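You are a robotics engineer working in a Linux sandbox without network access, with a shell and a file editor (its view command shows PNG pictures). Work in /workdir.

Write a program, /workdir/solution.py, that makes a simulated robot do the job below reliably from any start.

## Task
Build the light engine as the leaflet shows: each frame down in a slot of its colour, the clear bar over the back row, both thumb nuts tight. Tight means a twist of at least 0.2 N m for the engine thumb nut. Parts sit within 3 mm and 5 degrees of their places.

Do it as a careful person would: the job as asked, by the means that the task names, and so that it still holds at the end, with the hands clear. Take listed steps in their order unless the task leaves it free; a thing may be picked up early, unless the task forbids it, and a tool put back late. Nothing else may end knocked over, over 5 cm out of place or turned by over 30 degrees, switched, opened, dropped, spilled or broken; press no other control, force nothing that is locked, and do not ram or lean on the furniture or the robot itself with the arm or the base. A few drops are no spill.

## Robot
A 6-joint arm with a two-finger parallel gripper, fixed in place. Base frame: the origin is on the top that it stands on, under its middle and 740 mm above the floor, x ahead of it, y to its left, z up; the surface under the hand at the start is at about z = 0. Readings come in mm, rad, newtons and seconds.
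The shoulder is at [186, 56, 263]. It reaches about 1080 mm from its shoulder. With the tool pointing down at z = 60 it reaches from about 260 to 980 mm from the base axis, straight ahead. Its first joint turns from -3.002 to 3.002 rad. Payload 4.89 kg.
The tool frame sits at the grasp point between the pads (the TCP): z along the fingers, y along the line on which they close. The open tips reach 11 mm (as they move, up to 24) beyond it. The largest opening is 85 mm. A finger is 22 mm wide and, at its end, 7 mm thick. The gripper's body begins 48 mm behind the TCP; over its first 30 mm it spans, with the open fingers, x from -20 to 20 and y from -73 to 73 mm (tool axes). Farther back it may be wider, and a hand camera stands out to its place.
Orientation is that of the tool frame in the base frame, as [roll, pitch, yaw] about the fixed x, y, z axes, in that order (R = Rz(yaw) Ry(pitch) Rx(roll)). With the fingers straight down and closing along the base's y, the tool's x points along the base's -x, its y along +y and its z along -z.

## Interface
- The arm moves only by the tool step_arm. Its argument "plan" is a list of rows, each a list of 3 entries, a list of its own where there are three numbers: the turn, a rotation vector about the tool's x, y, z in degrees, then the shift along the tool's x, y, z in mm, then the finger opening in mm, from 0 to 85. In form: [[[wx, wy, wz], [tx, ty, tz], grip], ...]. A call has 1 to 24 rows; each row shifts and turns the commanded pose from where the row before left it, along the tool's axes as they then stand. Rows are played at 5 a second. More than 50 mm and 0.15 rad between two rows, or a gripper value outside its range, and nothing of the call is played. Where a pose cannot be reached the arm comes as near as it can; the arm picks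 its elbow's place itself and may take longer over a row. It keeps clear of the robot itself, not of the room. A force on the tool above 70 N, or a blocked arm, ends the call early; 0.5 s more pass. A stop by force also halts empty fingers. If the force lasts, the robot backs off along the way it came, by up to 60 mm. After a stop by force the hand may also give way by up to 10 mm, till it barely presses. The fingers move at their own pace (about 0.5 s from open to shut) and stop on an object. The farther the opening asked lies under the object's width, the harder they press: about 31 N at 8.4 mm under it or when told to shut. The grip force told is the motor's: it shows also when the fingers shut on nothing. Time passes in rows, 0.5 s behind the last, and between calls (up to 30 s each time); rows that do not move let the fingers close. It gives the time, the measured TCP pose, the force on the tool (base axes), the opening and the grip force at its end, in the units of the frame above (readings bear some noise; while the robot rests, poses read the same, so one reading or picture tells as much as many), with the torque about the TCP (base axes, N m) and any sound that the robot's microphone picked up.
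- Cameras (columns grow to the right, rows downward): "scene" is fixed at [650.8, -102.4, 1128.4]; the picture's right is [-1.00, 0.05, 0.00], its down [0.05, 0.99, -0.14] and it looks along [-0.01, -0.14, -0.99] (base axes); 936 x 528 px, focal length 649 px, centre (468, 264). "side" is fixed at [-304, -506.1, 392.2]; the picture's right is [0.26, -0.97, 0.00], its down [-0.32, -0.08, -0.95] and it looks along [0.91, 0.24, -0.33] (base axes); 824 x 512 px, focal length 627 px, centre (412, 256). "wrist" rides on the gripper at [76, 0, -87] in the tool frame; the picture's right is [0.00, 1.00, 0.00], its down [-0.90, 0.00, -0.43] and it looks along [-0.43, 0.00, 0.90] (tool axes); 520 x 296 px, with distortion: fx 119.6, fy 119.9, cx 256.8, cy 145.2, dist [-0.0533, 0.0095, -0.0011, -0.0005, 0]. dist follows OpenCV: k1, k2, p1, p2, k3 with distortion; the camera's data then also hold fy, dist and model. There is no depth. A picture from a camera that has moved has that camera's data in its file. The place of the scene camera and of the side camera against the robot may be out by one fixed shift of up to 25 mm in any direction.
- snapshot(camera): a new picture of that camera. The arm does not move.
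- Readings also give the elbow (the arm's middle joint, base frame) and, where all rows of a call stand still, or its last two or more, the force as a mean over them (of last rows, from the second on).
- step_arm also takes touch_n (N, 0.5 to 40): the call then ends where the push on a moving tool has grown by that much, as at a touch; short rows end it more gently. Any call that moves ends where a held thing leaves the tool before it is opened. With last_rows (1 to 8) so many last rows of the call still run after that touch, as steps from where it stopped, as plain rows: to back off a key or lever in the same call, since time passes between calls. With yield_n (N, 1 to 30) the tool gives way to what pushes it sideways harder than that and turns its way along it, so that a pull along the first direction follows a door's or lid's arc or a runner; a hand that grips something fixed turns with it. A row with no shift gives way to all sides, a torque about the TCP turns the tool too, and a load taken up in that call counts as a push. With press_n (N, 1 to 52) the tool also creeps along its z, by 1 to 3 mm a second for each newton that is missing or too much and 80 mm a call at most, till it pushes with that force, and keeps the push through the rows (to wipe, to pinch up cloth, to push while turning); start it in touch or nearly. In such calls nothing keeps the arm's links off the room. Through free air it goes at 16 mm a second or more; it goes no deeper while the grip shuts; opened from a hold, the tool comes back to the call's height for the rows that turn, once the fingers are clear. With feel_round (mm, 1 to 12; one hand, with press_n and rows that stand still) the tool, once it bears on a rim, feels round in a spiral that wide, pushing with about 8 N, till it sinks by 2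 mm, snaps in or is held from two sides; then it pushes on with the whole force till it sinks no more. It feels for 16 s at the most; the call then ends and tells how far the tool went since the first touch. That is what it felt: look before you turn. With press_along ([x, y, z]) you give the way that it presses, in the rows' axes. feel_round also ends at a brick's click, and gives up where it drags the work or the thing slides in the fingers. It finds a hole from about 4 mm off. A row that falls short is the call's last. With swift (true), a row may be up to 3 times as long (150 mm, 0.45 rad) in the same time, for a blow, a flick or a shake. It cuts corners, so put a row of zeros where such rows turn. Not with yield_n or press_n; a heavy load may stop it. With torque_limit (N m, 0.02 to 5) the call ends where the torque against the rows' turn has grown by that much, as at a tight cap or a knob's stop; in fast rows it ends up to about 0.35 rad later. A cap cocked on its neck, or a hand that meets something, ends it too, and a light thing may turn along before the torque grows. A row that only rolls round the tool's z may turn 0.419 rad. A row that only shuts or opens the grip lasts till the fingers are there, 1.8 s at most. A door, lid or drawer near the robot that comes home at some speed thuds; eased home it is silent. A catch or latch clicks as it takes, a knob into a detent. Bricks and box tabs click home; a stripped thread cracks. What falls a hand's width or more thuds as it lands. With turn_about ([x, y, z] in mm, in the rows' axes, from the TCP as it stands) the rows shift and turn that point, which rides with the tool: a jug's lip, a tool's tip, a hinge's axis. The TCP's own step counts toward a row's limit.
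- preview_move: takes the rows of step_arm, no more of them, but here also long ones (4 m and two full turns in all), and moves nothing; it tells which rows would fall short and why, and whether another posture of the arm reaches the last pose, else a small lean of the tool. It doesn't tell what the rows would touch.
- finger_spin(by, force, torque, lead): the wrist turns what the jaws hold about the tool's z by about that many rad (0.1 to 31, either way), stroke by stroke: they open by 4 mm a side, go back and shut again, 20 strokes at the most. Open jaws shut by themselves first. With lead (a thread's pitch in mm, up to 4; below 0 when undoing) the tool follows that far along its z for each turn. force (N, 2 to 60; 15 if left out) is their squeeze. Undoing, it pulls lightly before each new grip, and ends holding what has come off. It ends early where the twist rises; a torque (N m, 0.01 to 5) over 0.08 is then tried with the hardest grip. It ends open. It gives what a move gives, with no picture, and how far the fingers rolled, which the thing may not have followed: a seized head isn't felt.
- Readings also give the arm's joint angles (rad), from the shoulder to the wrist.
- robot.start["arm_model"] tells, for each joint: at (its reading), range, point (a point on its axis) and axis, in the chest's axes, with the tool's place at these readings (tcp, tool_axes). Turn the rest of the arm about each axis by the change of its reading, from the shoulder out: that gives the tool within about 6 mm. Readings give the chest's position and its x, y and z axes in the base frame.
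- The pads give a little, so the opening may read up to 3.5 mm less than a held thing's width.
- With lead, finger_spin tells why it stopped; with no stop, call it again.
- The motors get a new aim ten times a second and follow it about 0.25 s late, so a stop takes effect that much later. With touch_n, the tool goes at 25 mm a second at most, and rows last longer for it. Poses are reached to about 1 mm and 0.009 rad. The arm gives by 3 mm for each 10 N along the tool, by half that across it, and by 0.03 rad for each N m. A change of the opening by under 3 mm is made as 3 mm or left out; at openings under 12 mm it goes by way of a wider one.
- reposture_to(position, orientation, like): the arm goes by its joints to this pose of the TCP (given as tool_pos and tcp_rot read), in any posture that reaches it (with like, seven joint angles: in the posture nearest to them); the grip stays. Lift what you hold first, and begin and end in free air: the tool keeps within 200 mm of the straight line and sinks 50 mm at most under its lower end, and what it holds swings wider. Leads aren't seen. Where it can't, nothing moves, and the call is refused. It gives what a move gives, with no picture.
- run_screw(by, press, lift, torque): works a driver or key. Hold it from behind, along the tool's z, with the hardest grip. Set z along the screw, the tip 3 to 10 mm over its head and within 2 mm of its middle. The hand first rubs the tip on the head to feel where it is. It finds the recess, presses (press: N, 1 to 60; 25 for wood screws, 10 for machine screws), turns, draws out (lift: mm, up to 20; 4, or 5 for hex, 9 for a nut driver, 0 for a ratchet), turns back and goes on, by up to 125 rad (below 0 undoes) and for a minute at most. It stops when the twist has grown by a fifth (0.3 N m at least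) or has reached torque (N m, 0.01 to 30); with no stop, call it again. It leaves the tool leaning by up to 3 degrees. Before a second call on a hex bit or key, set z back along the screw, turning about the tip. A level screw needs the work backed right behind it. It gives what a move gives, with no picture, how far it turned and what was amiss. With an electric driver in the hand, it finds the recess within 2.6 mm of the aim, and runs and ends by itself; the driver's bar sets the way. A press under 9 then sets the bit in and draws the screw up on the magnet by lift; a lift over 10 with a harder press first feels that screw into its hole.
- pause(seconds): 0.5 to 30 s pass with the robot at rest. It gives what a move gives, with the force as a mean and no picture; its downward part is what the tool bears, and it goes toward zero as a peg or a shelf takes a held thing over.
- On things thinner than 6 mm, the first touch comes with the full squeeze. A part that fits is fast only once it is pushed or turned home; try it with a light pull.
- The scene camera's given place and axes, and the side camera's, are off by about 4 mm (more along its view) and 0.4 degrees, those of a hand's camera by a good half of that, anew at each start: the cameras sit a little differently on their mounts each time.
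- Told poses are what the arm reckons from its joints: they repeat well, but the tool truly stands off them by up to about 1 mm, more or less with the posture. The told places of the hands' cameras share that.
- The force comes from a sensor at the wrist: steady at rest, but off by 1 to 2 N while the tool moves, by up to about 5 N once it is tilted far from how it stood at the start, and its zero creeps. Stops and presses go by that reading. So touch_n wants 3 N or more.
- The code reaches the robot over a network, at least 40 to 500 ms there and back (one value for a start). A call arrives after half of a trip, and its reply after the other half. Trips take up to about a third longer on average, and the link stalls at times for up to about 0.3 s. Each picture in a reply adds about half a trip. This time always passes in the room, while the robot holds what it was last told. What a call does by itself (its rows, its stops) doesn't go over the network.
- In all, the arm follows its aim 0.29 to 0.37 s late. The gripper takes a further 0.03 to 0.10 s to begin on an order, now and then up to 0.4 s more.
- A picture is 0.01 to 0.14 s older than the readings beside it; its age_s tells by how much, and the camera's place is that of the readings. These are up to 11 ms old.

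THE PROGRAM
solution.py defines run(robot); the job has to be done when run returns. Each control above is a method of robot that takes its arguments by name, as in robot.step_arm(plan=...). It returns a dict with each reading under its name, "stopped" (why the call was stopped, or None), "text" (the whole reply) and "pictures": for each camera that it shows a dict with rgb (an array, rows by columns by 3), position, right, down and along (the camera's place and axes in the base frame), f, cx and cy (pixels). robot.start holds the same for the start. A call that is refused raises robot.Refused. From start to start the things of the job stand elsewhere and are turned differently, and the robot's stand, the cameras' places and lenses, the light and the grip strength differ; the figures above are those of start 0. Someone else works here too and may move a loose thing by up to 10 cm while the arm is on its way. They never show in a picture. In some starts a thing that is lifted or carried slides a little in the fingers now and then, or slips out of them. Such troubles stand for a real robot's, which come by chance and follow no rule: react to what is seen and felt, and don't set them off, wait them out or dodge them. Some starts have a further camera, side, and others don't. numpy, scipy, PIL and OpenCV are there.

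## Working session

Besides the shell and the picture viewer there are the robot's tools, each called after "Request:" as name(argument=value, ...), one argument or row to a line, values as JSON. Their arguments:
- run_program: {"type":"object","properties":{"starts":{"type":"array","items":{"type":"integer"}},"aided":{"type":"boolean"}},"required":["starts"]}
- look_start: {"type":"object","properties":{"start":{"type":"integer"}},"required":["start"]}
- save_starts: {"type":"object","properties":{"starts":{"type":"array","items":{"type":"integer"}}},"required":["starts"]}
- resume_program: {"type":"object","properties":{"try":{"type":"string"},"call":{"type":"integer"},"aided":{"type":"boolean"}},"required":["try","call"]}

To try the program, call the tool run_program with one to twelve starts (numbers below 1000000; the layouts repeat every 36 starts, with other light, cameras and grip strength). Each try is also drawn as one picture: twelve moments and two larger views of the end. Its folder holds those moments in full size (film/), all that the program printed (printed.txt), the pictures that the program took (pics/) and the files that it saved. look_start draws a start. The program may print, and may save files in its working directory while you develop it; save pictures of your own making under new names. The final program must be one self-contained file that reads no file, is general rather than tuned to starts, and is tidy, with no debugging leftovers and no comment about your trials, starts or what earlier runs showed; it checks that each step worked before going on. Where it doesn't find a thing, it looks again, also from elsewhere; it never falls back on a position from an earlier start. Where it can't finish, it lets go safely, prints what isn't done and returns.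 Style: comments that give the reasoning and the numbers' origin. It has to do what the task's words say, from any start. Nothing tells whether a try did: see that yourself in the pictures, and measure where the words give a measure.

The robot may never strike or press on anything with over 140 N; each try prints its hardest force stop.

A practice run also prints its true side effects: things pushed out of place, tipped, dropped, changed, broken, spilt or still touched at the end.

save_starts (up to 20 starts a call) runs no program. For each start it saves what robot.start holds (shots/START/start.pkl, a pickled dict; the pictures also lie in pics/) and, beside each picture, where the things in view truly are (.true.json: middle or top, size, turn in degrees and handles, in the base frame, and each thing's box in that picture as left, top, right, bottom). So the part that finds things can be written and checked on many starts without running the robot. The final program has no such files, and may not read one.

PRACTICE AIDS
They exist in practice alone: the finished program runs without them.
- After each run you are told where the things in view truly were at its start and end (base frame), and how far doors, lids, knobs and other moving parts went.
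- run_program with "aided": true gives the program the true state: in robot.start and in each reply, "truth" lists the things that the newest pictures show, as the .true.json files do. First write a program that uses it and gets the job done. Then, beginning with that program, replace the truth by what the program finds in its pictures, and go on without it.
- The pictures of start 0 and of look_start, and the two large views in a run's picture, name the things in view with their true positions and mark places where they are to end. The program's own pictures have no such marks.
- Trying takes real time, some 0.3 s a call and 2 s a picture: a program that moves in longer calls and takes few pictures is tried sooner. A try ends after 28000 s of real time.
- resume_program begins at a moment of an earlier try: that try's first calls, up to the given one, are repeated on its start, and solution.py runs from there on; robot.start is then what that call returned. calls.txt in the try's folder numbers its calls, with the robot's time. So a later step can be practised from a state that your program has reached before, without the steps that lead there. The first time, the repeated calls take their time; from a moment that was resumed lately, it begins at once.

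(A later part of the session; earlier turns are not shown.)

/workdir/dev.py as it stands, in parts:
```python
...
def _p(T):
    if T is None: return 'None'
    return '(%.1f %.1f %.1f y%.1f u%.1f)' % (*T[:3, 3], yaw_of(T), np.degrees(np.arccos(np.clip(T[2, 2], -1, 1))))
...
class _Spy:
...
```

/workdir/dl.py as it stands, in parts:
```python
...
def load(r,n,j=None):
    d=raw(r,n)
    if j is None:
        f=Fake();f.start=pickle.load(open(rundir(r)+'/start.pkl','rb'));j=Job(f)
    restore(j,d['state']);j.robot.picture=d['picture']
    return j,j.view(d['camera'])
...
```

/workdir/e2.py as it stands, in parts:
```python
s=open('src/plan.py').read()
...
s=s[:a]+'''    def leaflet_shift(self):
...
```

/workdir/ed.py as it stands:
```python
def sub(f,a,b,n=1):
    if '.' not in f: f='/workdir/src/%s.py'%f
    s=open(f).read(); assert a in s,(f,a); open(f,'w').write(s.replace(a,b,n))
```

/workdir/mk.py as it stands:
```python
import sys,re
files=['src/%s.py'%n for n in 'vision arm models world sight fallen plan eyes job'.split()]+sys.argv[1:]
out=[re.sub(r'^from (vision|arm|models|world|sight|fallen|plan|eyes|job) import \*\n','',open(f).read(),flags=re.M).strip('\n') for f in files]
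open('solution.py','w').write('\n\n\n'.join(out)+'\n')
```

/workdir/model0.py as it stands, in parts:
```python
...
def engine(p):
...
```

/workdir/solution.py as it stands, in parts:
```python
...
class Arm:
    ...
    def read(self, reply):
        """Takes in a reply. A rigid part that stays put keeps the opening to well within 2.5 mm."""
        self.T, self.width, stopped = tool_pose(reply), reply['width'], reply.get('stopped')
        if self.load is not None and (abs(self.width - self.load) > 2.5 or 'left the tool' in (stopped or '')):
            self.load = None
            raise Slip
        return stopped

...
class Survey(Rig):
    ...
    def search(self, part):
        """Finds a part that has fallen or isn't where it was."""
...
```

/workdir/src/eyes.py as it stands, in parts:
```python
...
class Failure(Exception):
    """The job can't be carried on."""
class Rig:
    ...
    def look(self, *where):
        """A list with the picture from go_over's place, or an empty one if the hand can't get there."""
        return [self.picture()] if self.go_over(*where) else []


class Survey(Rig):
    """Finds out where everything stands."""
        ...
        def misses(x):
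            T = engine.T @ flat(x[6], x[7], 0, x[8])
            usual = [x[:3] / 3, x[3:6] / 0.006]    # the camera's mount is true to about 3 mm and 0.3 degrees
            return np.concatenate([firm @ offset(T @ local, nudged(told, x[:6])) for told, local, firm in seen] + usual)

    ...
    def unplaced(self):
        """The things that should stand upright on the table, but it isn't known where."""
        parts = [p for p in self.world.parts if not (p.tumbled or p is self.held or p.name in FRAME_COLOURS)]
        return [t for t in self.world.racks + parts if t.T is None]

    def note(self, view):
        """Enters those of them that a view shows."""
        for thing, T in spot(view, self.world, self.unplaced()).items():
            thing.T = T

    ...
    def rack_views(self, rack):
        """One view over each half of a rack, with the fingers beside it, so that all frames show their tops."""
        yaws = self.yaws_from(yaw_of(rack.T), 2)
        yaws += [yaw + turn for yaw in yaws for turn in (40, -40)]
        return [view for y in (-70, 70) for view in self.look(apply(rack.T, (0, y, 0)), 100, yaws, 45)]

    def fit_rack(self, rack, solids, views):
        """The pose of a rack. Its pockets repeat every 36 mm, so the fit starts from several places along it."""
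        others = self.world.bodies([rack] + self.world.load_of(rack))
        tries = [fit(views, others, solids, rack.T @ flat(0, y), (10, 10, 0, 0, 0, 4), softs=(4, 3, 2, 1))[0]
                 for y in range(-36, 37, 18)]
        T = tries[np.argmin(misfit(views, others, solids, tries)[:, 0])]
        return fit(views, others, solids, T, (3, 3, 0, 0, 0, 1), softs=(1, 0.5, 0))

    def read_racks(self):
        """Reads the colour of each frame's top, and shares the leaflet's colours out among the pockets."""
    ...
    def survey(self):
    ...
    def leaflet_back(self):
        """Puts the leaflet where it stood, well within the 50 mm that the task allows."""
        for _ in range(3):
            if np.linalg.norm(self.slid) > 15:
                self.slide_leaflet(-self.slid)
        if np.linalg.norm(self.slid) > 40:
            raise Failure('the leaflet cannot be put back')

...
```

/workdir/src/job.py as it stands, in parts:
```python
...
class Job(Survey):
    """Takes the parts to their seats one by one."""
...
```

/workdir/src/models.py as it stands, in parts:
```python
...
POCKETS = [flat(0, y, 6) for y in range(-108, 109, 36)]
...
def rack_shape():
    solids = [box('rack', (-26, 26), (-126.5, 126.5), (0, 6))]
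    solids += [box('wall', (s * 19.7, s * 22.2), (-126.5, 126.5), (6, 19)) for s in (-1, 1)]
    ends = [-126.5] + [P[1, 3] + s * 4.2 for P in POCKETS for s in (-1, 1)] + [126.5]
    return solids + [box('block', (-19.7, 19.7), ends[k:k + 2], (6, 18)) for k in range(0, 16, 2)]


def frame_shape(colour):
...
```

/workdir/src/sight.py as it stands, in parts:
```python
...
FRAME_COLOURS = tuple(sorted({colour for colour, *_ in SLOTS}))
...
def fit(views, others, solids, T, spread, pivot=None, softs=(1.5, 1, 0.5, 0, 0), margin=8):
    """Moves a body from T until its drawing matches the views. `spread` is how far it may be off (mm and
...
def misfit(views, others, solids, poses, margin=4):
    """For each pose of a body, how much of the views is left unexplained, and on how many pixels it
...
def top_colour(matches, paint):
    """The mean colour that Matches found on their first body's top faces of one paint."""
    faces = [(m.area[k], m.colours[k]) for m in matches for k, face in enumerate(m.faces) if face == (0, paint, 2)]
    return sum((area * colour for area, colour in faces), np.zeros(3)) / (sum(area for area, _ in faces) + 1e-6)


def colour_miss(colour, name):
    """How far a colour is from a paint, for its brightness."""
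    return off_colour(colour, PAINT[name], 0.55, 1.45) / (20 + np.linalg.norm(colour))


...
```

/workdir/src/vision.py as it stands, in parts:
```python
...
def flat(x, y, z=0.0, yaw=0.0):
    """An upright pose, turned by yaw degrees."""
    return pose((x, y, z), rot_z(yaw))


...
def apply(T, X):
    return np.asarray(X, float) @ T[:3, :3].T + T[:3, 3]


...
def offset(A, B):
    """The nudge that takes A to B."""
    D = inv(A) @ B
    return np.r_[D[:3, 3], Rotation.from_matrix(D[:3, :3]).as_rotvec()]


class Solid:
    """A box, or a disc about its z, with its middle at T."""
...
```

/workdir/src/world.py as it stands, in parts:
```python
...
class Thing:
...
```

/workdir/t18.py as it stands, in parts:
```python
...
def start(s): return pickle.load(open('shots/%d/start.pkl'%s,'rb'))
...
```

```bash
cd /workdir && python3 - <<'E'
from ed import sub
sub('eyes', '''        """The pose of a rack. Its pockets repeat every 36 mm, so the fit starts from several places along it."""
        others = self.world.bodies([rack] + self.world.load_of(rack))
        tries = [fit(views, others, solids, rack.T @ flat(0, y), (10, 10, 0, 0, 0, 4), softs=(4, 3, 2, 1))[0]
                 for y in range(-36, 37, 18)]
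        T = tries[np.argmin(misfit(views, others, solids, tries)[:, 0])]
        return fit(views, others, solids, T, (3, 3, 0, 0, 0, 1), softs=(1, 0.5, 0))
''', '''        """The pose of a rack. Its pockets repeat every 36 mm, and the edges of a frame, 6 mm apart, can be taken
        for each other. So the fit starts from several places along it, first far apart and then close together."""
        others, T = self.world.bodies([rack] + self.world.load_of(rack)), rack.T
        for shifts, softs in ((range(-36, 37, 12), (4, 3, 2, 1)), (range(-9, 10, 3), (1.5, 1, 0.5))):
            tries = [fit(views, others, solids, T @ flat(0, y), (10, 10, 0, 0, 0, 4), softs=softs)[0] for y in shifts]
            T = tries[np.argmin(misfit(views, others, solids, tries)[:, 0])]
        return fit(views, others, solids, T, (3, 3, 0, 0, 0, 1), softs=(1, 0.5, 0))
''')
E
cat > u26.py <<'E'
from dl import *
frames=[Solid(f'{k} {s.paint}',Q@s.T,2*s.half) for k,Q in enumerate(POCKETS) for s in frame_shape('red')]
S=rack_shape()+frames
A='orange red brown purple brown orange green'.split();B='white brown blue pink yellow white teal'.split()
class W:
    def bodies(s,*a): return s.o
    def load_of(s,r): return []
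class J: world=W()
rng=np.random.default_rng(1)
for name in sys.argv[1:]:
  out=[]
  for o in pickle.load(open(name,'rb')):
    J.world.o=o['others'];t=time.time();r=Thing('rack',S,o['T']@flat(rng.uniform(-4,4),rng.uniform(-10,10),0,rng.uniform(-1.5,1.5)))
    if len(o['views'])<2: continue
    T,m=Survey.fit_rack(J,r,S,o['views']);cs=[top_colour(m,f'{k} red') for k in range(7)]
    names=[min(FRAME_COLOURS,key=lambda n:colour_miss(c,n)) for c in cs];ok=names in (A,A[::-1],B,B[::-1])
    ms=np.sort([[colour_miss(c,n) for n in FRAME_COLOURS] for c in cs],1)
    out.append('%s d%+.1f worst %.3f second %.2f %.0fs'%('ok ' if ok else 'BAD',offset(o['T'],T)[1],ms[:,0].max(),ms[:,1].min(),time.time()-t))
  print(name[3:-4],' | '.join(out),flush=True)
E
export OMP_NUM_THREADS=1 OPENBLAS_NUM_THREADS=1; while pgrep -f u23.py >/dev/null; do sleep 3; done; tail -n +29 rk.log; ls rk/*.pkl | sort -r | xargs -n 5 -P 2 python3 u26.py
```

```text
028_start8 ['(504.9 8.1 -0.0 y47.3 u0.0)', '(853.2 318.2 -0.0 y42.4 u0.0)']
029_start27 ['(836.2 -120.9 0.0 y-3.1 u0.0)', '(339.0 -257.3 -0.0 y169.8 u0.0)']
030_start23 ERR FileNotFoundError(2, 'No such file or directory')
029_start23 ['(750.8 -278.1 0.0 y136.7 u0.0)', '(467.5 81.6 0.0 y133.1 u0.0)']
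031_start28 ['(775.5 -274.1 -0.0 y-176.9 u0.0)', '(305.3 -326.4 0.0 y8.8 u0.0)']
032_start104729 ['(859.9 -144.4 -0.0 y-6.1 u0.0)', '(317.5 -162.9 0.0 y153.4 u0.0)']
031_start29 ['(781.8 -327.5 -0.0 y131.9 u0.0)', '(441.5 74.6 -0.0 y137.1 u0.0)']
032_start51 ['(883.7 -246.8 -0.0 y-4.4 u0.0)', '(330.8 -262.3 0.0 y16.7 u0.0)']
031_start30 ['(777.6 -286.7 -0.0 y-1.2 u0.0)', '(281.8 -286.8 0.0 y-6.9 u0.0)']
032_start70 ['(738.5 -365.1 -0.0 y4.4 u0.0)', '(186.7 -367.0 -0.0 y88.7 u0.0)']
031_start31 ['(339.9 -357.3 -0.0 y2.0 u0.0)', '(864.5 -391.4 0.0 y15.4 u0.0)']
032_start71 ['(844.3 -268.2 -0.0 y-176.6 u0.0)', '(359.5 -256.6 0.0 y10.1 u0.0)']
032_start76 ['(850.6 -216.4 0.0 y-5.8 u0.0)', '(368.7 -254.5 0.0 y0.1 u0.0)']
033_start58 ['(882.3 -166.6 -0.0 y-4.6 u0.0)', '(368.2 -178.2 -0.0 y4.6 u0.0)']
033_start104 ['(717.7 -353.6 0.0 y171.4 u0.0)', '(208.6 -277.5 -0.0 y-4.6 u0.0)']
033_start90 ['(756.8 -269.8 0.0 y-2.0 u0.0)', '(346.6 -326.6 -0.0 y-66.5 u0.0)']
033_start314159 ['(750.9 -276.7 0.0 y136.6 u0.0)', '(467.3 82.6 0.0 y133.1 u0.0)']
040_start106 ['(739.5 -366.1 0.0 y-176.1 u0.0)', '(254.4 -299.9 -0.0 y0.2 u0.0)']
033_start43 ['(315.0 -320.3 -0.0 y15.2 u0.0)', '(874.3 -319.0 0.0 y9.6 u0.0)']
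040_start126 ['(757.4 -268.5 0.0 y-1.7 u0.0)', '(260.2 -300.2 0.0 y-2.4 u0.0)']
040_start68 ['(717.1 -352.2 -0.0 y171.3 u0.0)', '(208.0 -277.2 -0.0 y-4.5 u0.0)']
043_start162 ['(757.9 -268.5 0.0 y-2.0 u0.0)', '(260.9 -299.5 0.0 y-2.8 u0.0)']
043_start52 ERR ValueError('not enough values to unpack (expected 1, got 0)')
040_start73 ['(883.0 -218.5 -0.0 y162.6 u0.0)', '(335.2 -285.8 0.0 y-2.2 u0.0)']
043_start87 ['(882.9 -245.3 -0.0 y-3.8 u0.0)', '(331.0 -261.4 0.0 y17.4 u0.0)']
040_start79 ['(315.3 -320.0 0.0 y15.1 u0.0)', '(874.1 -317.5 -0.0 y9.4 u0.0)']
043_start97 ['(332.4 -292.5 -0.0 y165.7 u0.0)', '(785.6 -360.4 -0.0 y99.4 u0.0)']
043_start140 ['(716.6 -352.6 -0.0 y171.0 u0.0)', '(207.9 -276.8 0.0 y-4.8 u0.0)']
044_start111 ['(779.3 -281.2 -0.0 y0.0 u0.0)', '(281.1 -304.7 -0.0 y-5.5 u0.0)']
044_start135 ['(835.4 -121.0 0.0 y-3.2 u0.0)', '(338.0 -256.9 0.0 y169.6 u0.0)']
044_start45 ['(808.3 -254.2 0.0 y5.6 u0.0)', '(264.4 -247.6 0.0 y4.1 u0.0)']
044_start92 ['(336.9 -365.1 0.0 y-1.1 u0.0)', '(864.2 -363.1 0.0 y-16.4 u0.0)']
043_start97 ok  d+0.1 worst 0.029 second 0.14 5s | BAD d-24.6 worst 0.239 second 0.12 3s
044_start92 ok  d-0.1 worst 0.038 second 0.15 5s | ok  d+0.1 worst 0.058 second 0.11 3s
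043_start87 ok  d-0.0 worst 0.039 second 0.14 3s | ok  d-0.0 worst 0.099 second 0.14 3s
044_start45 ok  d-0.0 worst 0.058 second 0.15 3s | ok  d+0.2 worst 0.117 second 0.15 3s
043_start162 ok  d+0.1 worst 0.070 second 0.14 3s | ok  d-0.1 worst 0.046 second 0.10 3s
044_start177 ok  d-0.2 worst 0.039 second 0.14 3s | ok  d+4.6 worst 0.034 second 0.11 3s
043_start140 ok  d+0.0 worst 0.051 second 0.14 2s | ok  d-0.2 worst 0.054 second 0.09 3s
044_start135 ok  d+0.0 worst 0.031 second 0.14 3s | ok  d-0.0 worst 0.075 second 0.12 3s
040_start79 ok  d-0.0 worst 0.050 second 0.15 3s | ok  d+0.3 worst 0.067 second 0.10 3s
044_start111 ok  d-0.0 worst 0.040 second 0.14 3s | ok  d+36.0 worst 0.037 second 0.09 2s
040_start73 ok  d-0.3 worst 0.113 second 0.12 5s | ok  d-0.1 worst 0.066 second 0.12 3s
033_start58 ok  d-0.0 worst 0.045 second 0.15 5s | ok  d+36.1 worst 0.047 second 0.09 3s
040_start68 ok  d-0.1 worst 0.088 second 0.12 3s | ok  d+0.3 worst 0.072 second 0.06 3s
033_start43 ok  d-0.1 worst 0.062 second 0.14 3s | ok  d+0.0 worst 0.054 second 0.10 3s
040_start126 ok  d+0.0 worst 0.026 second 0.15 3s | ok  d+0.2 worst 0.065 second 0.10 3s
033_start314159 ok  d-0.6 worst 0.019 second 0.15 3s | ok  d-0.0 worst 0.057 second 0.12 3s
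040_start106 ok  d+0.0 worst 0.040 second 0.14 3s | ok  d-0.0 worst 0.060 second 0.10 3s
033_start104 ok  d+0.0 worst 0.049 second 0.15 3s | ok  d+0.0 worst 0.053 second 0.10 3s
032_start76 ok  d+0.1 worst 0.033 second 0.14 3s | ok  d-0.0 worst 0.057 second 0.10 3s
033_start90 ok  d-0.0 worst 0.033 second 0.15 3s | BAD d-32.7 worst 0.120 second 0.16 6s
032_start71 ok  d-0.4 worst 0.060 second 0.15 5s | ok  d+0.4 worst 0.121 second 0.17 3s
031_start30 ok  d-0.1 worst 0.064 second 0.12 5s | ok  d+33.5 worst 0.050 second 0.09 3s
032_start70 ok  d-0.1 worst 0.033 second 0.14 3s | BAD d+2.8 worst 0.065 second 0.16 3s
031_start29 ok  d-0.1 worst 0.025 second 0.15 3s | ok  d-0.4 worst 0.033 second 0.11 3s
032_start51 ok  d+0.4 worst 0.034 second 0.14 3s | ok  d-0.2 worst 0.080 second 0.13 3s
031_start28 ok  d-0.2 worst 0.047 second 0.14 3s | ok  d+0.3 worst 0.052 second 0.11 3s
032_start104729 ok  d-0.0 worst 0.052 second 0.12 3s | ok  d+2.1 worst 0.065 second 0.12 3s
029_start27 ok  d+0.1 worst 0.044 second 0.15 3s | ok  d-0.2 worst 0.084 second 0.14 3s
031_start31 ok  d+0.1 worst 0.039 second 0.15 3s | ok  d-0.9 worst 0.053 second 0.11 3s
029_start26 ok  d-0.4 worst 0.046 second 0.14 3s | ok  d+34.8 worst 0.051 second 0.11 3s
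029_start24 ok  d+0.7 worst 0.090 second 0.12 5s | ok  d+0.1 worst 0.072 second 0.10 3s
028_start13 ok  d-0.1 worst 0.056 second 0.13 5s | ok  d-0.0 worst 0.055 second 0.11 3s
029_start23 ok  d-0.3 worst 0.028 second 0.15 3s | ok  d+0.2 worst 0.044 second 0.11 3s
027_start37 ok  d-0.1 worst 0.048 second 0.13 3s | ok  d-0.3 worst 0.102 second 0.15 3s
028_start8 ok  d-0.1 worst 0.037 second 0.15 3s | ok  d-4.5 worst 0.050 second 0.12 3s
027_start33 ok  d+0.0 worst 0.032 second 0.15 3s | ok  d-0.2 worst 0.095 second 0.13 3s
028_start54 ok  d+0.5 worst 0.043 second 0.14 3s | ok  d+0.8 worst 0.044 second 0.09 3s
027_start32 ok  d-0.0 worst 0.030 second 0.13 3s | ok  d+0.1 worst 0.046 second 0.10 3s
028_start22 ok  d-0.5 worst 0.018 second 0.15 3s | ok  d+33.0 worst 0.036 second 0.10 3s
027_start18 ok  d-0.0 worst 0.035 second 0.15 3s | ok  d+34.3 worst 0.147 second 0.09 3s
026_start9 ok  d-0.3 worst 0.032 second 0.15 5s | ok  d+0.2 worst 0.054 second 0.09 3s
026_start19 ok  d-0.3 worst 0.041 second 0.15 5s | ok  d-0.1 worst 0.120 second 0.11 3s
026_start6 ok  d-0.1 worst 0.070 second 0.11 3s | ok  d-0.0 worst 0.088 second 0.12 3s
026_start17 ok  d+1.0 worst 0.076 second 0.15 3s | ok  d+0.1 worst 0.081 second 0.17 3s
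026_start5 ok  d+0.3 worst 0.103 second 0.13 3s | ok  d+0.1 worst 0.092 second 0.15 3s
026_start16 ok  d+0.1 worst 0.057 second 0.14 3s | ok  d+9.9 worst 0.039 second 0.09 3s
026_start20 ok  d-0.0 worst 0.040 second 0.14 3s | ok  d-0.1 worst 0.040 second 0.10 3s
026_start11 ok  d-0.1 worst 0.034 second 0.14 3s | ok  d-0.0 worst 0.095 second 0.10 3s
026_start2 ok  d+0.0 worst 0.052 second 0.13 3s | ok  d-0.3 worst 0.033 second 0.14 3s
026_start1 ok  d+0.3 worst 0.037 second 0.15 4s | ok  d+0.1 worst 0.063 second 0.12 4s
024_start9 ok  d-0.2 worst 0.035 second 0.15 5s | ok  d-0.1 worst 0.057 second 0.09 3s
024_start10 ok  d-1.4 worst 0.057 second 0.15 5s | ok  d-0.1 worst 0.073 second 0.12 3s
024_start25 ok  d+0.0 worst 0.026 second 0.15 3s | BAD d-41.9 worst 0.053 second 0.08 5s
024_start0 ok  d+0.2 worst 0.034 second 0.13 3s | ok  d-0.0 worst 0.063 second 0.14 3s
024_start21 ok  d+0.1 worst 0.034 second 0.14 3s | ok  d-0.2 worst 0.077 second 0.11 3s
024_start14 ok  d-0.0 worst 0.047 second 0.14 3s | ok  d-0.1 worst 0.035 second 0.10 3s
024_start12 ok  d-0.1 worst 0.036 second 0.14 3s | BAD d-46.5 worst 0.059 second 0.10 5s
```

```bash
cd /workdir && grep -n "range(-9, 10, 3)" src/eyes.py && python3 - <<'E'
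from ed import sub
sub('eyes', '''    def rack_views(self, rack):
''', '''    def rack_views(self, rack, height=100):
''')
sub('eyes', '''self.look(apply(rack.T, (0, y, 0)), 100, yaws, 45)]''', '''self.look(apply(rack.T, (0, y, 0)), height, yaws, 45)]''')
sub('eyes', '''    def read_racks(self):
        """Reads the colour of each frame's top, and shares the leaflet's colours out among the pockets."""
''', '''    def read_racks(self, height, unclear):
        """Reads the colour of each frame's top from that height, and shares the leaflet's colours out among the
        pockets. False if more than `unclear` tops look more like another colour than the one that falls to them."""
''')
sub('eyes', '''            views = self.rack_views(rack)
            if not views:
''', '''            views = self.rack_views(rack, height)
            if not views:
''')
sub('eyes', '''        for i, j in zip(*linear_sum_assignment([[colour_miss(colour, p.name) for p in parts] for *_, colour in pockets])):
            rack, P, _ = pockets[i]
            parts[j].rack, parts[j].T = rack, rack.T @ P
''', '''        misses = np.array([[colour_miss(colour, p.name) for p in parts] for *_, colour in pockets])
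        rows, chosen = linear_sum_assignment(misses)
        if (misses[rows, chosen] > misses.min(1)).sum() > unclear:
            return False
        for (rack, P, _), j in zip(pockets, chosen):
            parts[j].rack, parts[j].T = rack, rack.T @ P
        return True

    def find_frames(self):
        """Looks round for what hasn't shown yet, and reads the racks. If their colours aren't the leaflet's, they
        are found and read anew; in the last try one colour may follow from the other thirteen."""
        world = self.world
        for height, unclear in ((100, 0), (85, 0), (115, 1)):
            sweep = self.sweep(apply(world.engine.T, (0, -100, 0)))
            while self.unplaced() and (views := next(sweep, None)):
                for view in views[::-1]:
                    self.note(view)
            if any(rack.T is None for rack in world.racks):
                raise Failure('a rack of frames is not to be seen')
            if self.read_racks(height, unclear):
                return
            for rack in world.racks:
                rack.T = None
        raise Failure('the colours of the frames cannot be told')
''')
sub('eyes', '''        sweep = self.sweep(apply(world.engine.T, (0, -100, 0)))
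        while self.unplaced() and (views := next(sweep, None)):
            for view in views[::-1]:
                self.note(view)
        if any(rack.T is None for rack in world.racks):
            raise Failure('a rack of frames is not to be seen')
        self.read_racks()
        for part in self.unplaced():
''', '''        self.find_frames()
        for part in self.unplaced():
''')
E
cat > ts3.py <<'E'
def run(robot):
    pickle.dump({k: v for k, v in robot.start.items() if k not in ('pictures', 'truth')}, open('start.pkl', 'wb'))
    j=Job(_Spy(robot));f=j.read_racks;n=[0]
    def forced(h,u):
        ok=f(h,u);n[0]+=1
        print(h,ok,[_p(r.T) for r in j.world.racks],[(p.name,int(p.T[0,3]),int(p.T[1,3])) for p in j.world.parts if p.name in ('red','brown','purple') and p.T is not None])
        if n[0]<3:
            for p in j.world.parts:
                if p.name in FRAME_COLOURS: p.T=p.rack=None
            return False
        return ok
    j.read_racks=forced;j.survey();j.leaflet_back()
E
sed -n '/def rack_views/,/def settle_leaflet/p' src/eyes.py; python3 mk.py dev.py ts3.py
```

```text
182:        for shifts, softs in ((range(-36, 37, 12), (4, 3, 2, 1)), (range(-9, 10, 3), (1.5, 1, 0.5))):
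    def rack_views(self, rack, height=100):
        """One view over each half of a rack, with the fingers beside it, so that all frames show their tops."""
        yaws = self.yaws_from(yaw_of(rack.T), 2)
        yaws += [yaw + turn for yaw in yaws for turn in (40, -40)]
        return [view for y in (-70, 70) for view in self.look(apply(rack.T, (0, y, 0)), height, yaws, 45)]

    def fit_rack(self, rack, solids, views):
        """The pose of a rack. Its pockets repeat every 36 mm, and the edges of a frame, 6 mm apart, can be taken
        for each other. So the fit starts from several places along it, first far apart and then close together."""
        others, T = self.world.bodies([rack] + self.world.load_of(rack)), rack.T
        for shifts, softs in ((range(-36, 37, 12), (4, 3, 2, 1)), (range(-9, 10, 3), (1.5, 1, 0.5))):
            tries = [fit(views, others, solids, T @ flat(0, y), (10, 10, 0, 0, 0, 4), softs=softs)[0] for y in shifts]
            T = tries[np.argmin(misfit(views, others, solids, tries)[:, 0])]
        return fit(views, others, solids, T, (3, 3, 0, 0, 0, 1), softs=(1, 0.5, 0))

    def read_racks(self, height, unclear):
        """Reads the colour of each frame's top from that height, and shares the leaflet's colours out among the
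        pockets. False if more than `unclear` tops look more like another colour than the one that falls to them."""
        # Each frame is drawn with a ribbon, so that the ribbons that there are don't tint the tops under them.
        frames = [Solid(f'{k} {s.paint}', P @ s.T, 2 * s.half) for k, P in enumerate(POCKETS) for s in frame_shape('red')]
        pockets = []
        for rack in self.world.racks:
            views = self.rack_views(rack, height)
            if not views:
                raise Failure('the hand camera cannot be brought over a rack')
            rack.T, matches = self.fit_rack(rack, rack.solids + frames, views)
            pockets += [(rack, P, top_colour(matches, f'{k} red')) for k, P in enumerate(POCKETS)]
        parts = [p for p in self.world.parts if p.name in FRAME_COLOURS]
        misses = np.array([[colour_miss(colour, p.name) for p in parts] for *_, colour in pockets])
        rows, chosen = linear_sum_assignment(misses)
        if (misses[rows, chosen] > misses.min(1)).sum() > unclear:
            return False
        for (rack, P, _), j in zip(pockets, chosen):
            parts[j].rack, parts[j].T = rack, rack.T @ P
        return True

    def find_frames(self):
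        """Looks round for what hasn't shown yet, and reads the racks. If their colours aren't the leaflet's, they
        are found and read anew; in the last try one colour may follow from the other thirteen."""
        world = self.world
        for height, unclear in ((100, 0), (85, 0), (115, 1)):
            sweep = self.sweep(apply(world.engine.T, (0, -100, 0)))
            while self.unplaced() and (views := next(sweep, None)):
                for view in views[::-1]:
                    self.note(view)
            if any(rack.T is None for rack in world.racks):
                raise Failure('a rack of frames is not to be seen')
            if self.read_racks(height, unclear):
                return
            for rack in world.racks:
                rack.T = None
        raise Failure('the colours of the frames cannot be told')

    def survey(self):
        world, leaflet = self.world, self.world.leaflet
        scene = self.find_engine_in_scene()
        self.align(scene)
        views = self.calibrate()
        self.align(scene)
        if leaflet.T is not None:
            others = world.bodies([leaflet])
            leaflet.T = fit(views + [scene], others, leaflet.solids, leaflet.T, (15, 15, 0, 0, 0, 4), softs=(4, 3, 2, 1.5, 1))[0]
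        self.note(scene)
        self.leaflet_aside()
        self.find_frames()
        for part in self.unplaced():
            part.lose(world.engine.T[:3, 3], tumbled=False)

    def settle_leaflet(self):
```

Request:
run_program(
  starts=[177],
)

```text
start 177: the program ran to its end; ended at 139 s after 83 calls; force stops 0; side effects: none; picture: runs/045_start177/film.png
truly, at the start (base frame, mm): relay lens middle [343.0, -445.0, 26.0], turned 20.0 degrees; red picture panel middle [330.0, -411.0, 31.0], turned 20.0 degrees; fold mirror middle [318.0, -378.0, 26.0], turned 20.0 degrees; purple dichroic mirror middle [305.0, -344.0, 26.0], turned 20.0 degrees; fold mirror middle [293.0, -310.0, 26.0], turned 20.0 degrees; relay lens middle [280.0, -276.0, 26.0], turned 20.0 degrees; green picture panel middle [268.0, -243.0, 31.0], turned 20.0 degrees; lens array middle [792.0, -373.0, 26.0], turned 3.0 degrees; fold mirror middle [790.0, -337.0, 26.0], turned 3.0 degrees; blue picture panel middle [789.0, -301.0, 31.0], turned 3.0 degrees; polarising plate middle [787.0, -265.0, 26.0], turned 3.0 degrees; yellow dichroic mirror middle [785.0, -229.0, 26.0], turned 3.0 degrees; lens array middle [784.0, -193.0, 26.0], turned 3.0 degrees; condenser lens middle [782.0, -157.0, 26.0], turned 3.0 degrees; combining prism middle [156.0, -239.0, 17.0], turned 106.0 degrees; flanged zoom lens middle [842.0, -455.0, 24.0], turned -134.0 degrees
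truly, at the end (base frame, mm): relay lens middle [343.0, -445.0, 26.0], turned 20.0 degrees; red picture panel middle [330.0, -411.0, 31.0], turned 20.0 degrees; fold mirror middle [318.0, -378.0, 26.0], turned 20.0 degrees; purple dichroic mirror middle [305.0, -344.0, 26.0], turned 20.0 degrees; fold mirror middle [293.0, -310.0, 26.0], turned 20.0 degrees; relay lens middle [280.0, -276.0, 26.0], turned 20.0 degrees; green picture panel middle [268.0, -243.0, 31.0], turned 20.0 degrees; lens array middle [792.0, -373.0, 26.0], turned 3.0 degrees; fold mirror middle [790.0, -337.0, 26.0], turned 3.0 degrees; blue picture panel middle [789.0, -301.0, 31.0], turned 3.0 degrees; polarising plate middle [787.0, -265.0, 26.0], turned 3.0 degrees; yellow dichroic mirror middle [785.0, -229.0, 26.0], turned 3.0 degrees; lens array middle [784.0, -193.0, 26.0], turned 3.0 degrees; condenser lens middle [782.0, -157.0, 26.0], turned 3.0 degrees; combining prism middle [156.0, -239.0, 17.0], turned 106.0 degrees; flanged zoom lens middle [842.0, -455.0, 24.0], turned -134.0 degrees
100 True ['(786.7 -264.2 0.0 y-177.2 u0.0)', '(303.9 -343.7 -0.0 y20.6 u0.0)'] [('red', 329, -411), ('brown', 790, -336), ('brown', 316, -377), ('brown', 291, -309), ('purple', 303, -343)]
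85 True ['(786.5 -264.4 0.0 y-177.2 u0.0)', '(303.8 -344.0 0.0 y20.6 u0.0)'] [('red', 329, -411), ('brown', 790, -336), ('brown', 316, -377), ('brown', 291, -310), ('purple', 303, -344)]
115 True ['(786.7 -264.4 -0.0 y-177.1 u0.0)', '(304.0 -343.8 -0.0 y20.5 u0.0)'] [('red', 329, -411), ('brown', 790, -336), ('brown', 316, -377), ('brown', 291, -310), ('purple', 303, -343)]
```

```bash
cd /workdir && python3 mk.py && cp solution.py old/final_d.py && rm -rf old/src_d && cp -r src old/src_d && python3 - <<'E'
import ast,re,collections
s=open('solution.py').read();t=ast.parse(s)
names=collections.Counter(re.findall(r'[A-Za-z_]\w*',s))
for n in ast.walk(t):
    if isinstance(n,(ast.FunctionDef,ast.ClassDef)) and names[n.name]<2: print('unused',n.name)
    if isinstance(n,ast.Name) and isinstance(n.ctx,ast.Store) and names[n.id]<2: print('unused',n.id)
print(len(s.splitlines()),max(map(len,s.splitlines())))
print([l for l in s.splitlines() if re.search(r'\b(debug|trial|pickle|open\(|truth|TODO|_say|forced)',l)])
E
diff old/final_c.py solution.py | grep -c '^[<>]'; tail -12 solution.py; ls runs | tail -3; pgrep -af "u2[0-9].py"
```

```text
2332 136
[]
55
        return f'not fitted: {", ".join(missing) or "nothing"}; thumb nuts tight: {len(self.tight)} of 2'


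def run(robot):
    job = Job(robot)
    try:
        job.build()
        print('Done: every part is in its place and both thumb nuts are tight.')
    except (Failure, robot.Refused) as reason:
        print(f'Not done, as {reason}; {job.undone()}.')
        with contextlib.suppress(Failure, robot.Refused):
            job.withdraw()
044_start45
044_start92
045_start177
```

```bash
cd /workdir && cmp solution.py old/final_d.py && wc -l solution.py && python3 -c "import ast;ast.parse(open('solution.py').read());print('ok')" && uptime && nproc
```

```text
2332 solution.py
ok
 03:29:37 up 1 day,  9:43,  0 users,  load average: 0.00, 0.03, 0.10
2
```

Request:
run_program(
  starts=[213,94,66],
)

```text
start 213: the program ran to its end; ended at 1372 s after 617 calls; force stops 0; side effects: none; picture: runs/046_start213/film.png
truly, at the start (base frame, mm): relay lens middle [343.0, -445.0, 26.0], turned 20.0 degrees; red picture panel middle [330.0, -411.0, 31.0], turned 20.0 degrees; fold mirror middle [318.0, -378.0, 26.0], turned 20.0 degrees; purple dichroic mirror middle [305.0, -344.0, 26.0], turned 20.0 degrees; fold mirror middle [293.0, -310.0, 26.0], turned 20.0 degrees; relay lens middle [280.0, -276.0, 26.0], turned 20.0 degrees; green picture panel middle [268.0, -243.0, 31.0], turned 20.0 degrees; lens array middle [792.0, -373.0, 26.0], turned 3.0 degrees; fold mirror middle [790.0, -337.0, 26.0], turned 3.0 degrees; blue picture panel middle [789.0, -301.0, 31.0], turned 3.0 degrees; polarising plate middle [787.0, -265.0, 26.0], turned 3.0 degrees; yellow dichroic mirror middle [785.0, -229.0, 26.0], turned 3.0 degrees; lens array middle [784.0, -193.0, 26.0], turned 3.0 degrees; condenser lens middle [782.0, -157.0, 26.0], turned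 3.0 degrees; combining prism middle [156.0, -239.0, 17.0], turned 106.0 degrees; flanged zoom lens middle [842.0, -455.0, 24.0], turned -134.0 degrees
truly, at the end (base frame, mm): relay lens middle [422.0, -232.0, 32.0], turned 0.0 degrees; red picture panel middle [464.0, -270.0, 37.0], turned 90.0 degrees; fold mirror middle [422.0, -270.0, 32.0], turned -46.0 degrees; purple dichroic mirror middle [498.0, -194.0, 32.0], turned 45.0 degrees; fold mirror middle [574.0, -270.0, 32.0], turned 45.0 degrees; relay lens middle [460.0, -194.0, 32.0], turned 89.0 degrees; green picture panel middle [498.0, -236.0, 37.0], turned 0.0 degrees; lens array middle [662.0, -194.0, 32.0], turned 90.0 degrees; fold mirror middle [422.0, -194.0, 32.0], turned 45.0 degrees; blue picture panel middle [532.0, -270.0, 37.0], turned -90.0 degrees; polarising plate middle [636.0, -194.0, 32.0], turned 90.0 degrees; yellow dichroic mirror middle [574.0, -194.0, 32.0], turned 45.0 degrees; lens array middle [688.0, -194.0, 32.0], turned -90.0 degrees; condenser lens middle [610.0, -194.0, 32.0], turned -90.0 degrees; combining prism middle [498.0, -270.0, 29.0], turned 180.0 degrees; flanged zoom lens middle [498.0, -334.0, 36.0], turned 0.0 degrees
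The bar part has slipped from the fingers and is sought.
Done: every part is in its place and both thumb nuts are tight.

start 94: the program ran to its end; ended at 1414 s after 608 calls; force stops 0; side effects: none; picture: runs/046_start94/film.png
truly, at the start (base frame, mm): relay lens middle [374.0, -250.0, 26.0], turned 5.0 degrees; red picture panel middle [371.0, -214.0, 31.0], turned 5.0 degrees; fold mirror middle [368.0, -178.0, 26.0], turned 5.0 degrees; purple dichroic mirror middle [365.0, -142.0, 26.0], turned 5.0 degrees; fold mirror middle [362.0, -107.0, 26.0], turned 5.0 degrees; relay lens middle [359.0, -71.0, 26.0], turned 5.0 degrees; green picture panel middle [357.0, -35.0, 31.0], turned 5.0 degrees; lens array middle [873.0, -275.0, 26.0], turned -5.0 degrees; fold mirror middle [876.0, -239.0, 26.0], turned -5.0 degrees; blue picture panel middle [878.0, -203.0, 31.0], turned -5.0 degrees; polarising plate middle [881.0, -167.0, 26.0], turned -5.0 degrees; yellow dichroic mirror middle [884.0, -131.0, 26.0], turned -5.0 degrees; lens array middle [887.0, -96.0, 26.0], turned -5.0 degrees; condenser lens middle [890.0, -60.0, 26.0], turned -5.0 degrees; combining prism middle [324.0, -387.0, 17.0], turned -123.0 degrees; flanged zoom lens middle [1026.0, -210.0, 24.0], turned -80.0 degrees
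truly, at the end (base frame, mm): relay lens middle [471.0, -131.0, 32.0], turned 0.0 degrees; red picture panel middle [513.0, -170.0, 37.0], turned -90.0 degrees; fold mirror middle [471.0, -170.0, 32.0], turned -45.0 degrees; purple dichroic mirror middle [547.0, -93.0, 32.0], turned 44.0 degrees; fold mirror middle [623.0, -169.0, 32.0], turned 45.0 degrees; relay lens middle [509.0, -93.0, 32.0], turned 90.0 degrees; green picture panel middle [547.0, -135.0, 37.0], turned -1.0 degrees; lens array middle [711.0, -94.0, 32.0], turned 90.0 degrees; fold mirror middle [471.0, -94.0, 32.0], turned 45.0 degrees; blue picture panel middle [581.0, -170.0, 37.0], turned -90.0 degrees; polarising plate middle [685.0, -94.0, 32.0], turned -90.0 degrees; yellow dichroic mirror middle [623.0, -93.0, 32.0], turned 45.0 degrees; lens array middle [737.0, -93.0, 32.0], turned -90.0 degrees; condenser lens middle [659.0, -93.0, 32.0], turned -90.0 degrees; combining prism middle [547.0, -169.0, 29.0], turned 0.0 degrees; flanged zoom lens middle [547.0, -233.0, 36.0], turned 0.0 degrees
The prism part has slipped from the fingers and is sought.
The purple part has slipped from the fingers and is sought.
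Done: every part is in its place and both thumb nuts are tight.

start 66: the program ran to its end; ended at 1128 s after 552 calls; force stops 0; side effects: none; picture: runs/046_start66/film.png
truly, at the start (base frame, mm): relay lens middle [275.0, -360.0, 26.0], turned -7.0 degrees; red picture panel middle [280.0, -325.0, 31.0], turned -7.0 degrees; fold mirror middle [284.0, -289.0, 26.0], turned -7.0 degrees; purple dichroic mirror middle [288.0, -253.0, 26.0], turned -7.0 degrees; fold mirror middle [292.0, -217.0, 26.0], turned -7.0 degrees; relay lens middle [297.0, -182.0, 26.0], turned -7.0 degrees; green picture panel middle [301.0, -146.0, 31.0], turned -7.0 degrees; lens array middle [776.0, -393.0, 26.0], turned -1.0 degrees; fold mirror middle [776.0, -357.0, 26.0], turned -1.0 degrees; blue picture panel middle [777.0, -321.0, 31.0], turned -1.0 degrees; polarising plate middle [778.0, -285.0, 26.0], turned -1.0 degrees; yellow dichroic mirror middle [779.0, -249.0, 26.0], turned -1.0 degrees; lens array middle [780.0, -213.0, 26.0], turned -1.0 degrees; condenser lens middle [781.0, -177.0, 26.0], turned -1.0 degrees; combining prism middle [189.0, -454.0, 17.0], turned 47.0 degrees; flanged zoom lens middle [979.0, -257.0, 24.0], turned -87.0 degrees
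truly, at the end (base frame, mm): relay lens middle [422.0, -232.0, 32.0], turned 0.0 degrees; red picture panel middle [464.0, -270.0, 37.0], turned 90.0 degrees; fold mirror middle [422.0, -270.0, 32.0], turned -45.0 degrees; purple dichroic mirror middle [498.0, -194.0, 32.0], turned 45.0 degrees; fold mirror middle [574.0, -270.0, 32.0], turned 45.0 degrees; relay lens middle [460.0, -194.0, 32.0], turned 90.0 degrees; green picture panel middle [498.0, -236.0, 37.0], turned 180.0 degrees; lens array middle [662.0, -194.0, 32.0], turned 90.0 degrees; fold mirror middle [422.0, -194.0, 32.0], turned 45.0 degrees; blue picture panel middle [532.0, -270.0, 37.0], turned -91.0 degrees; polarising plate middle [636.0, -194.0, 32.0], turned -90.0 degrees; yellow dichroic mirror middle [574.0, -194.0, 32.0], turned 45.0 degrees; lens array middle [688.0, -194.0, 32.0], turned -90.0 degrees; condenser lens middle [610.0, -194.0, 32.0], turned -90.0 degrees; combining prism middle [498.0, -270.0, 29.0], turned 90.0 degrees; flanged zoom lens middle [498.0, -334.0, 36.0], turned 0.0 degrees
Done: every part is in its place and both thumb nuts are tight.
```

```bash
cd /workdir && export OMP_NUM_THREADS=1 OPENBLAS_NUM_THREADS=1 && cat endv.py | head -40 && python3 lmove.py runs/046_* ; ls runs/046_start213
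```

```text
import sys,glob,cv2,numpy as np
rows=[]
for d in sorted(glob.glob('runs/%03d_*'%int(sys.argv[1]))):
    fs=sorted(glob.glob(d+'/pics/*wrist*.png'),key=lambda f:int(f.split('/')[-1].split('_')[0]))[-2:]
    ims=[cv2.resize((255*(cv2.imread(f)/255)**0.7).astype(np.uint8)[50:190,115:400],None,fx=2.6,fy=2.6,interpolation=cv2.INTER_CUBIC) for f in fs]
    r=np.hstack(ims);cv2.putText(r,d.split('start')[1],(5,22),0,.8,(0,0,255),2);rows.append(r)
cv2.imwrite('v/a.png',np.vstack(rows))
046_start213 ('(505.2 -121.0 -0.0 y6.4 u0.0)', ['3mm(-1,3,-0.5° n60/95)'])
046_start66 ('(588.7 -105.6 -0.0 y-2.6 u0.0)', ['0mm(-0,-0,0.0° n258/325)'])
046_start94 ('(669.2 32.4 -0.0 y-10.2 u0.0)', ['0mm(-0,-0,-0.0° n393/445)'])
calls.txt
film
film.png
pics
printed.txt
solution.py
```

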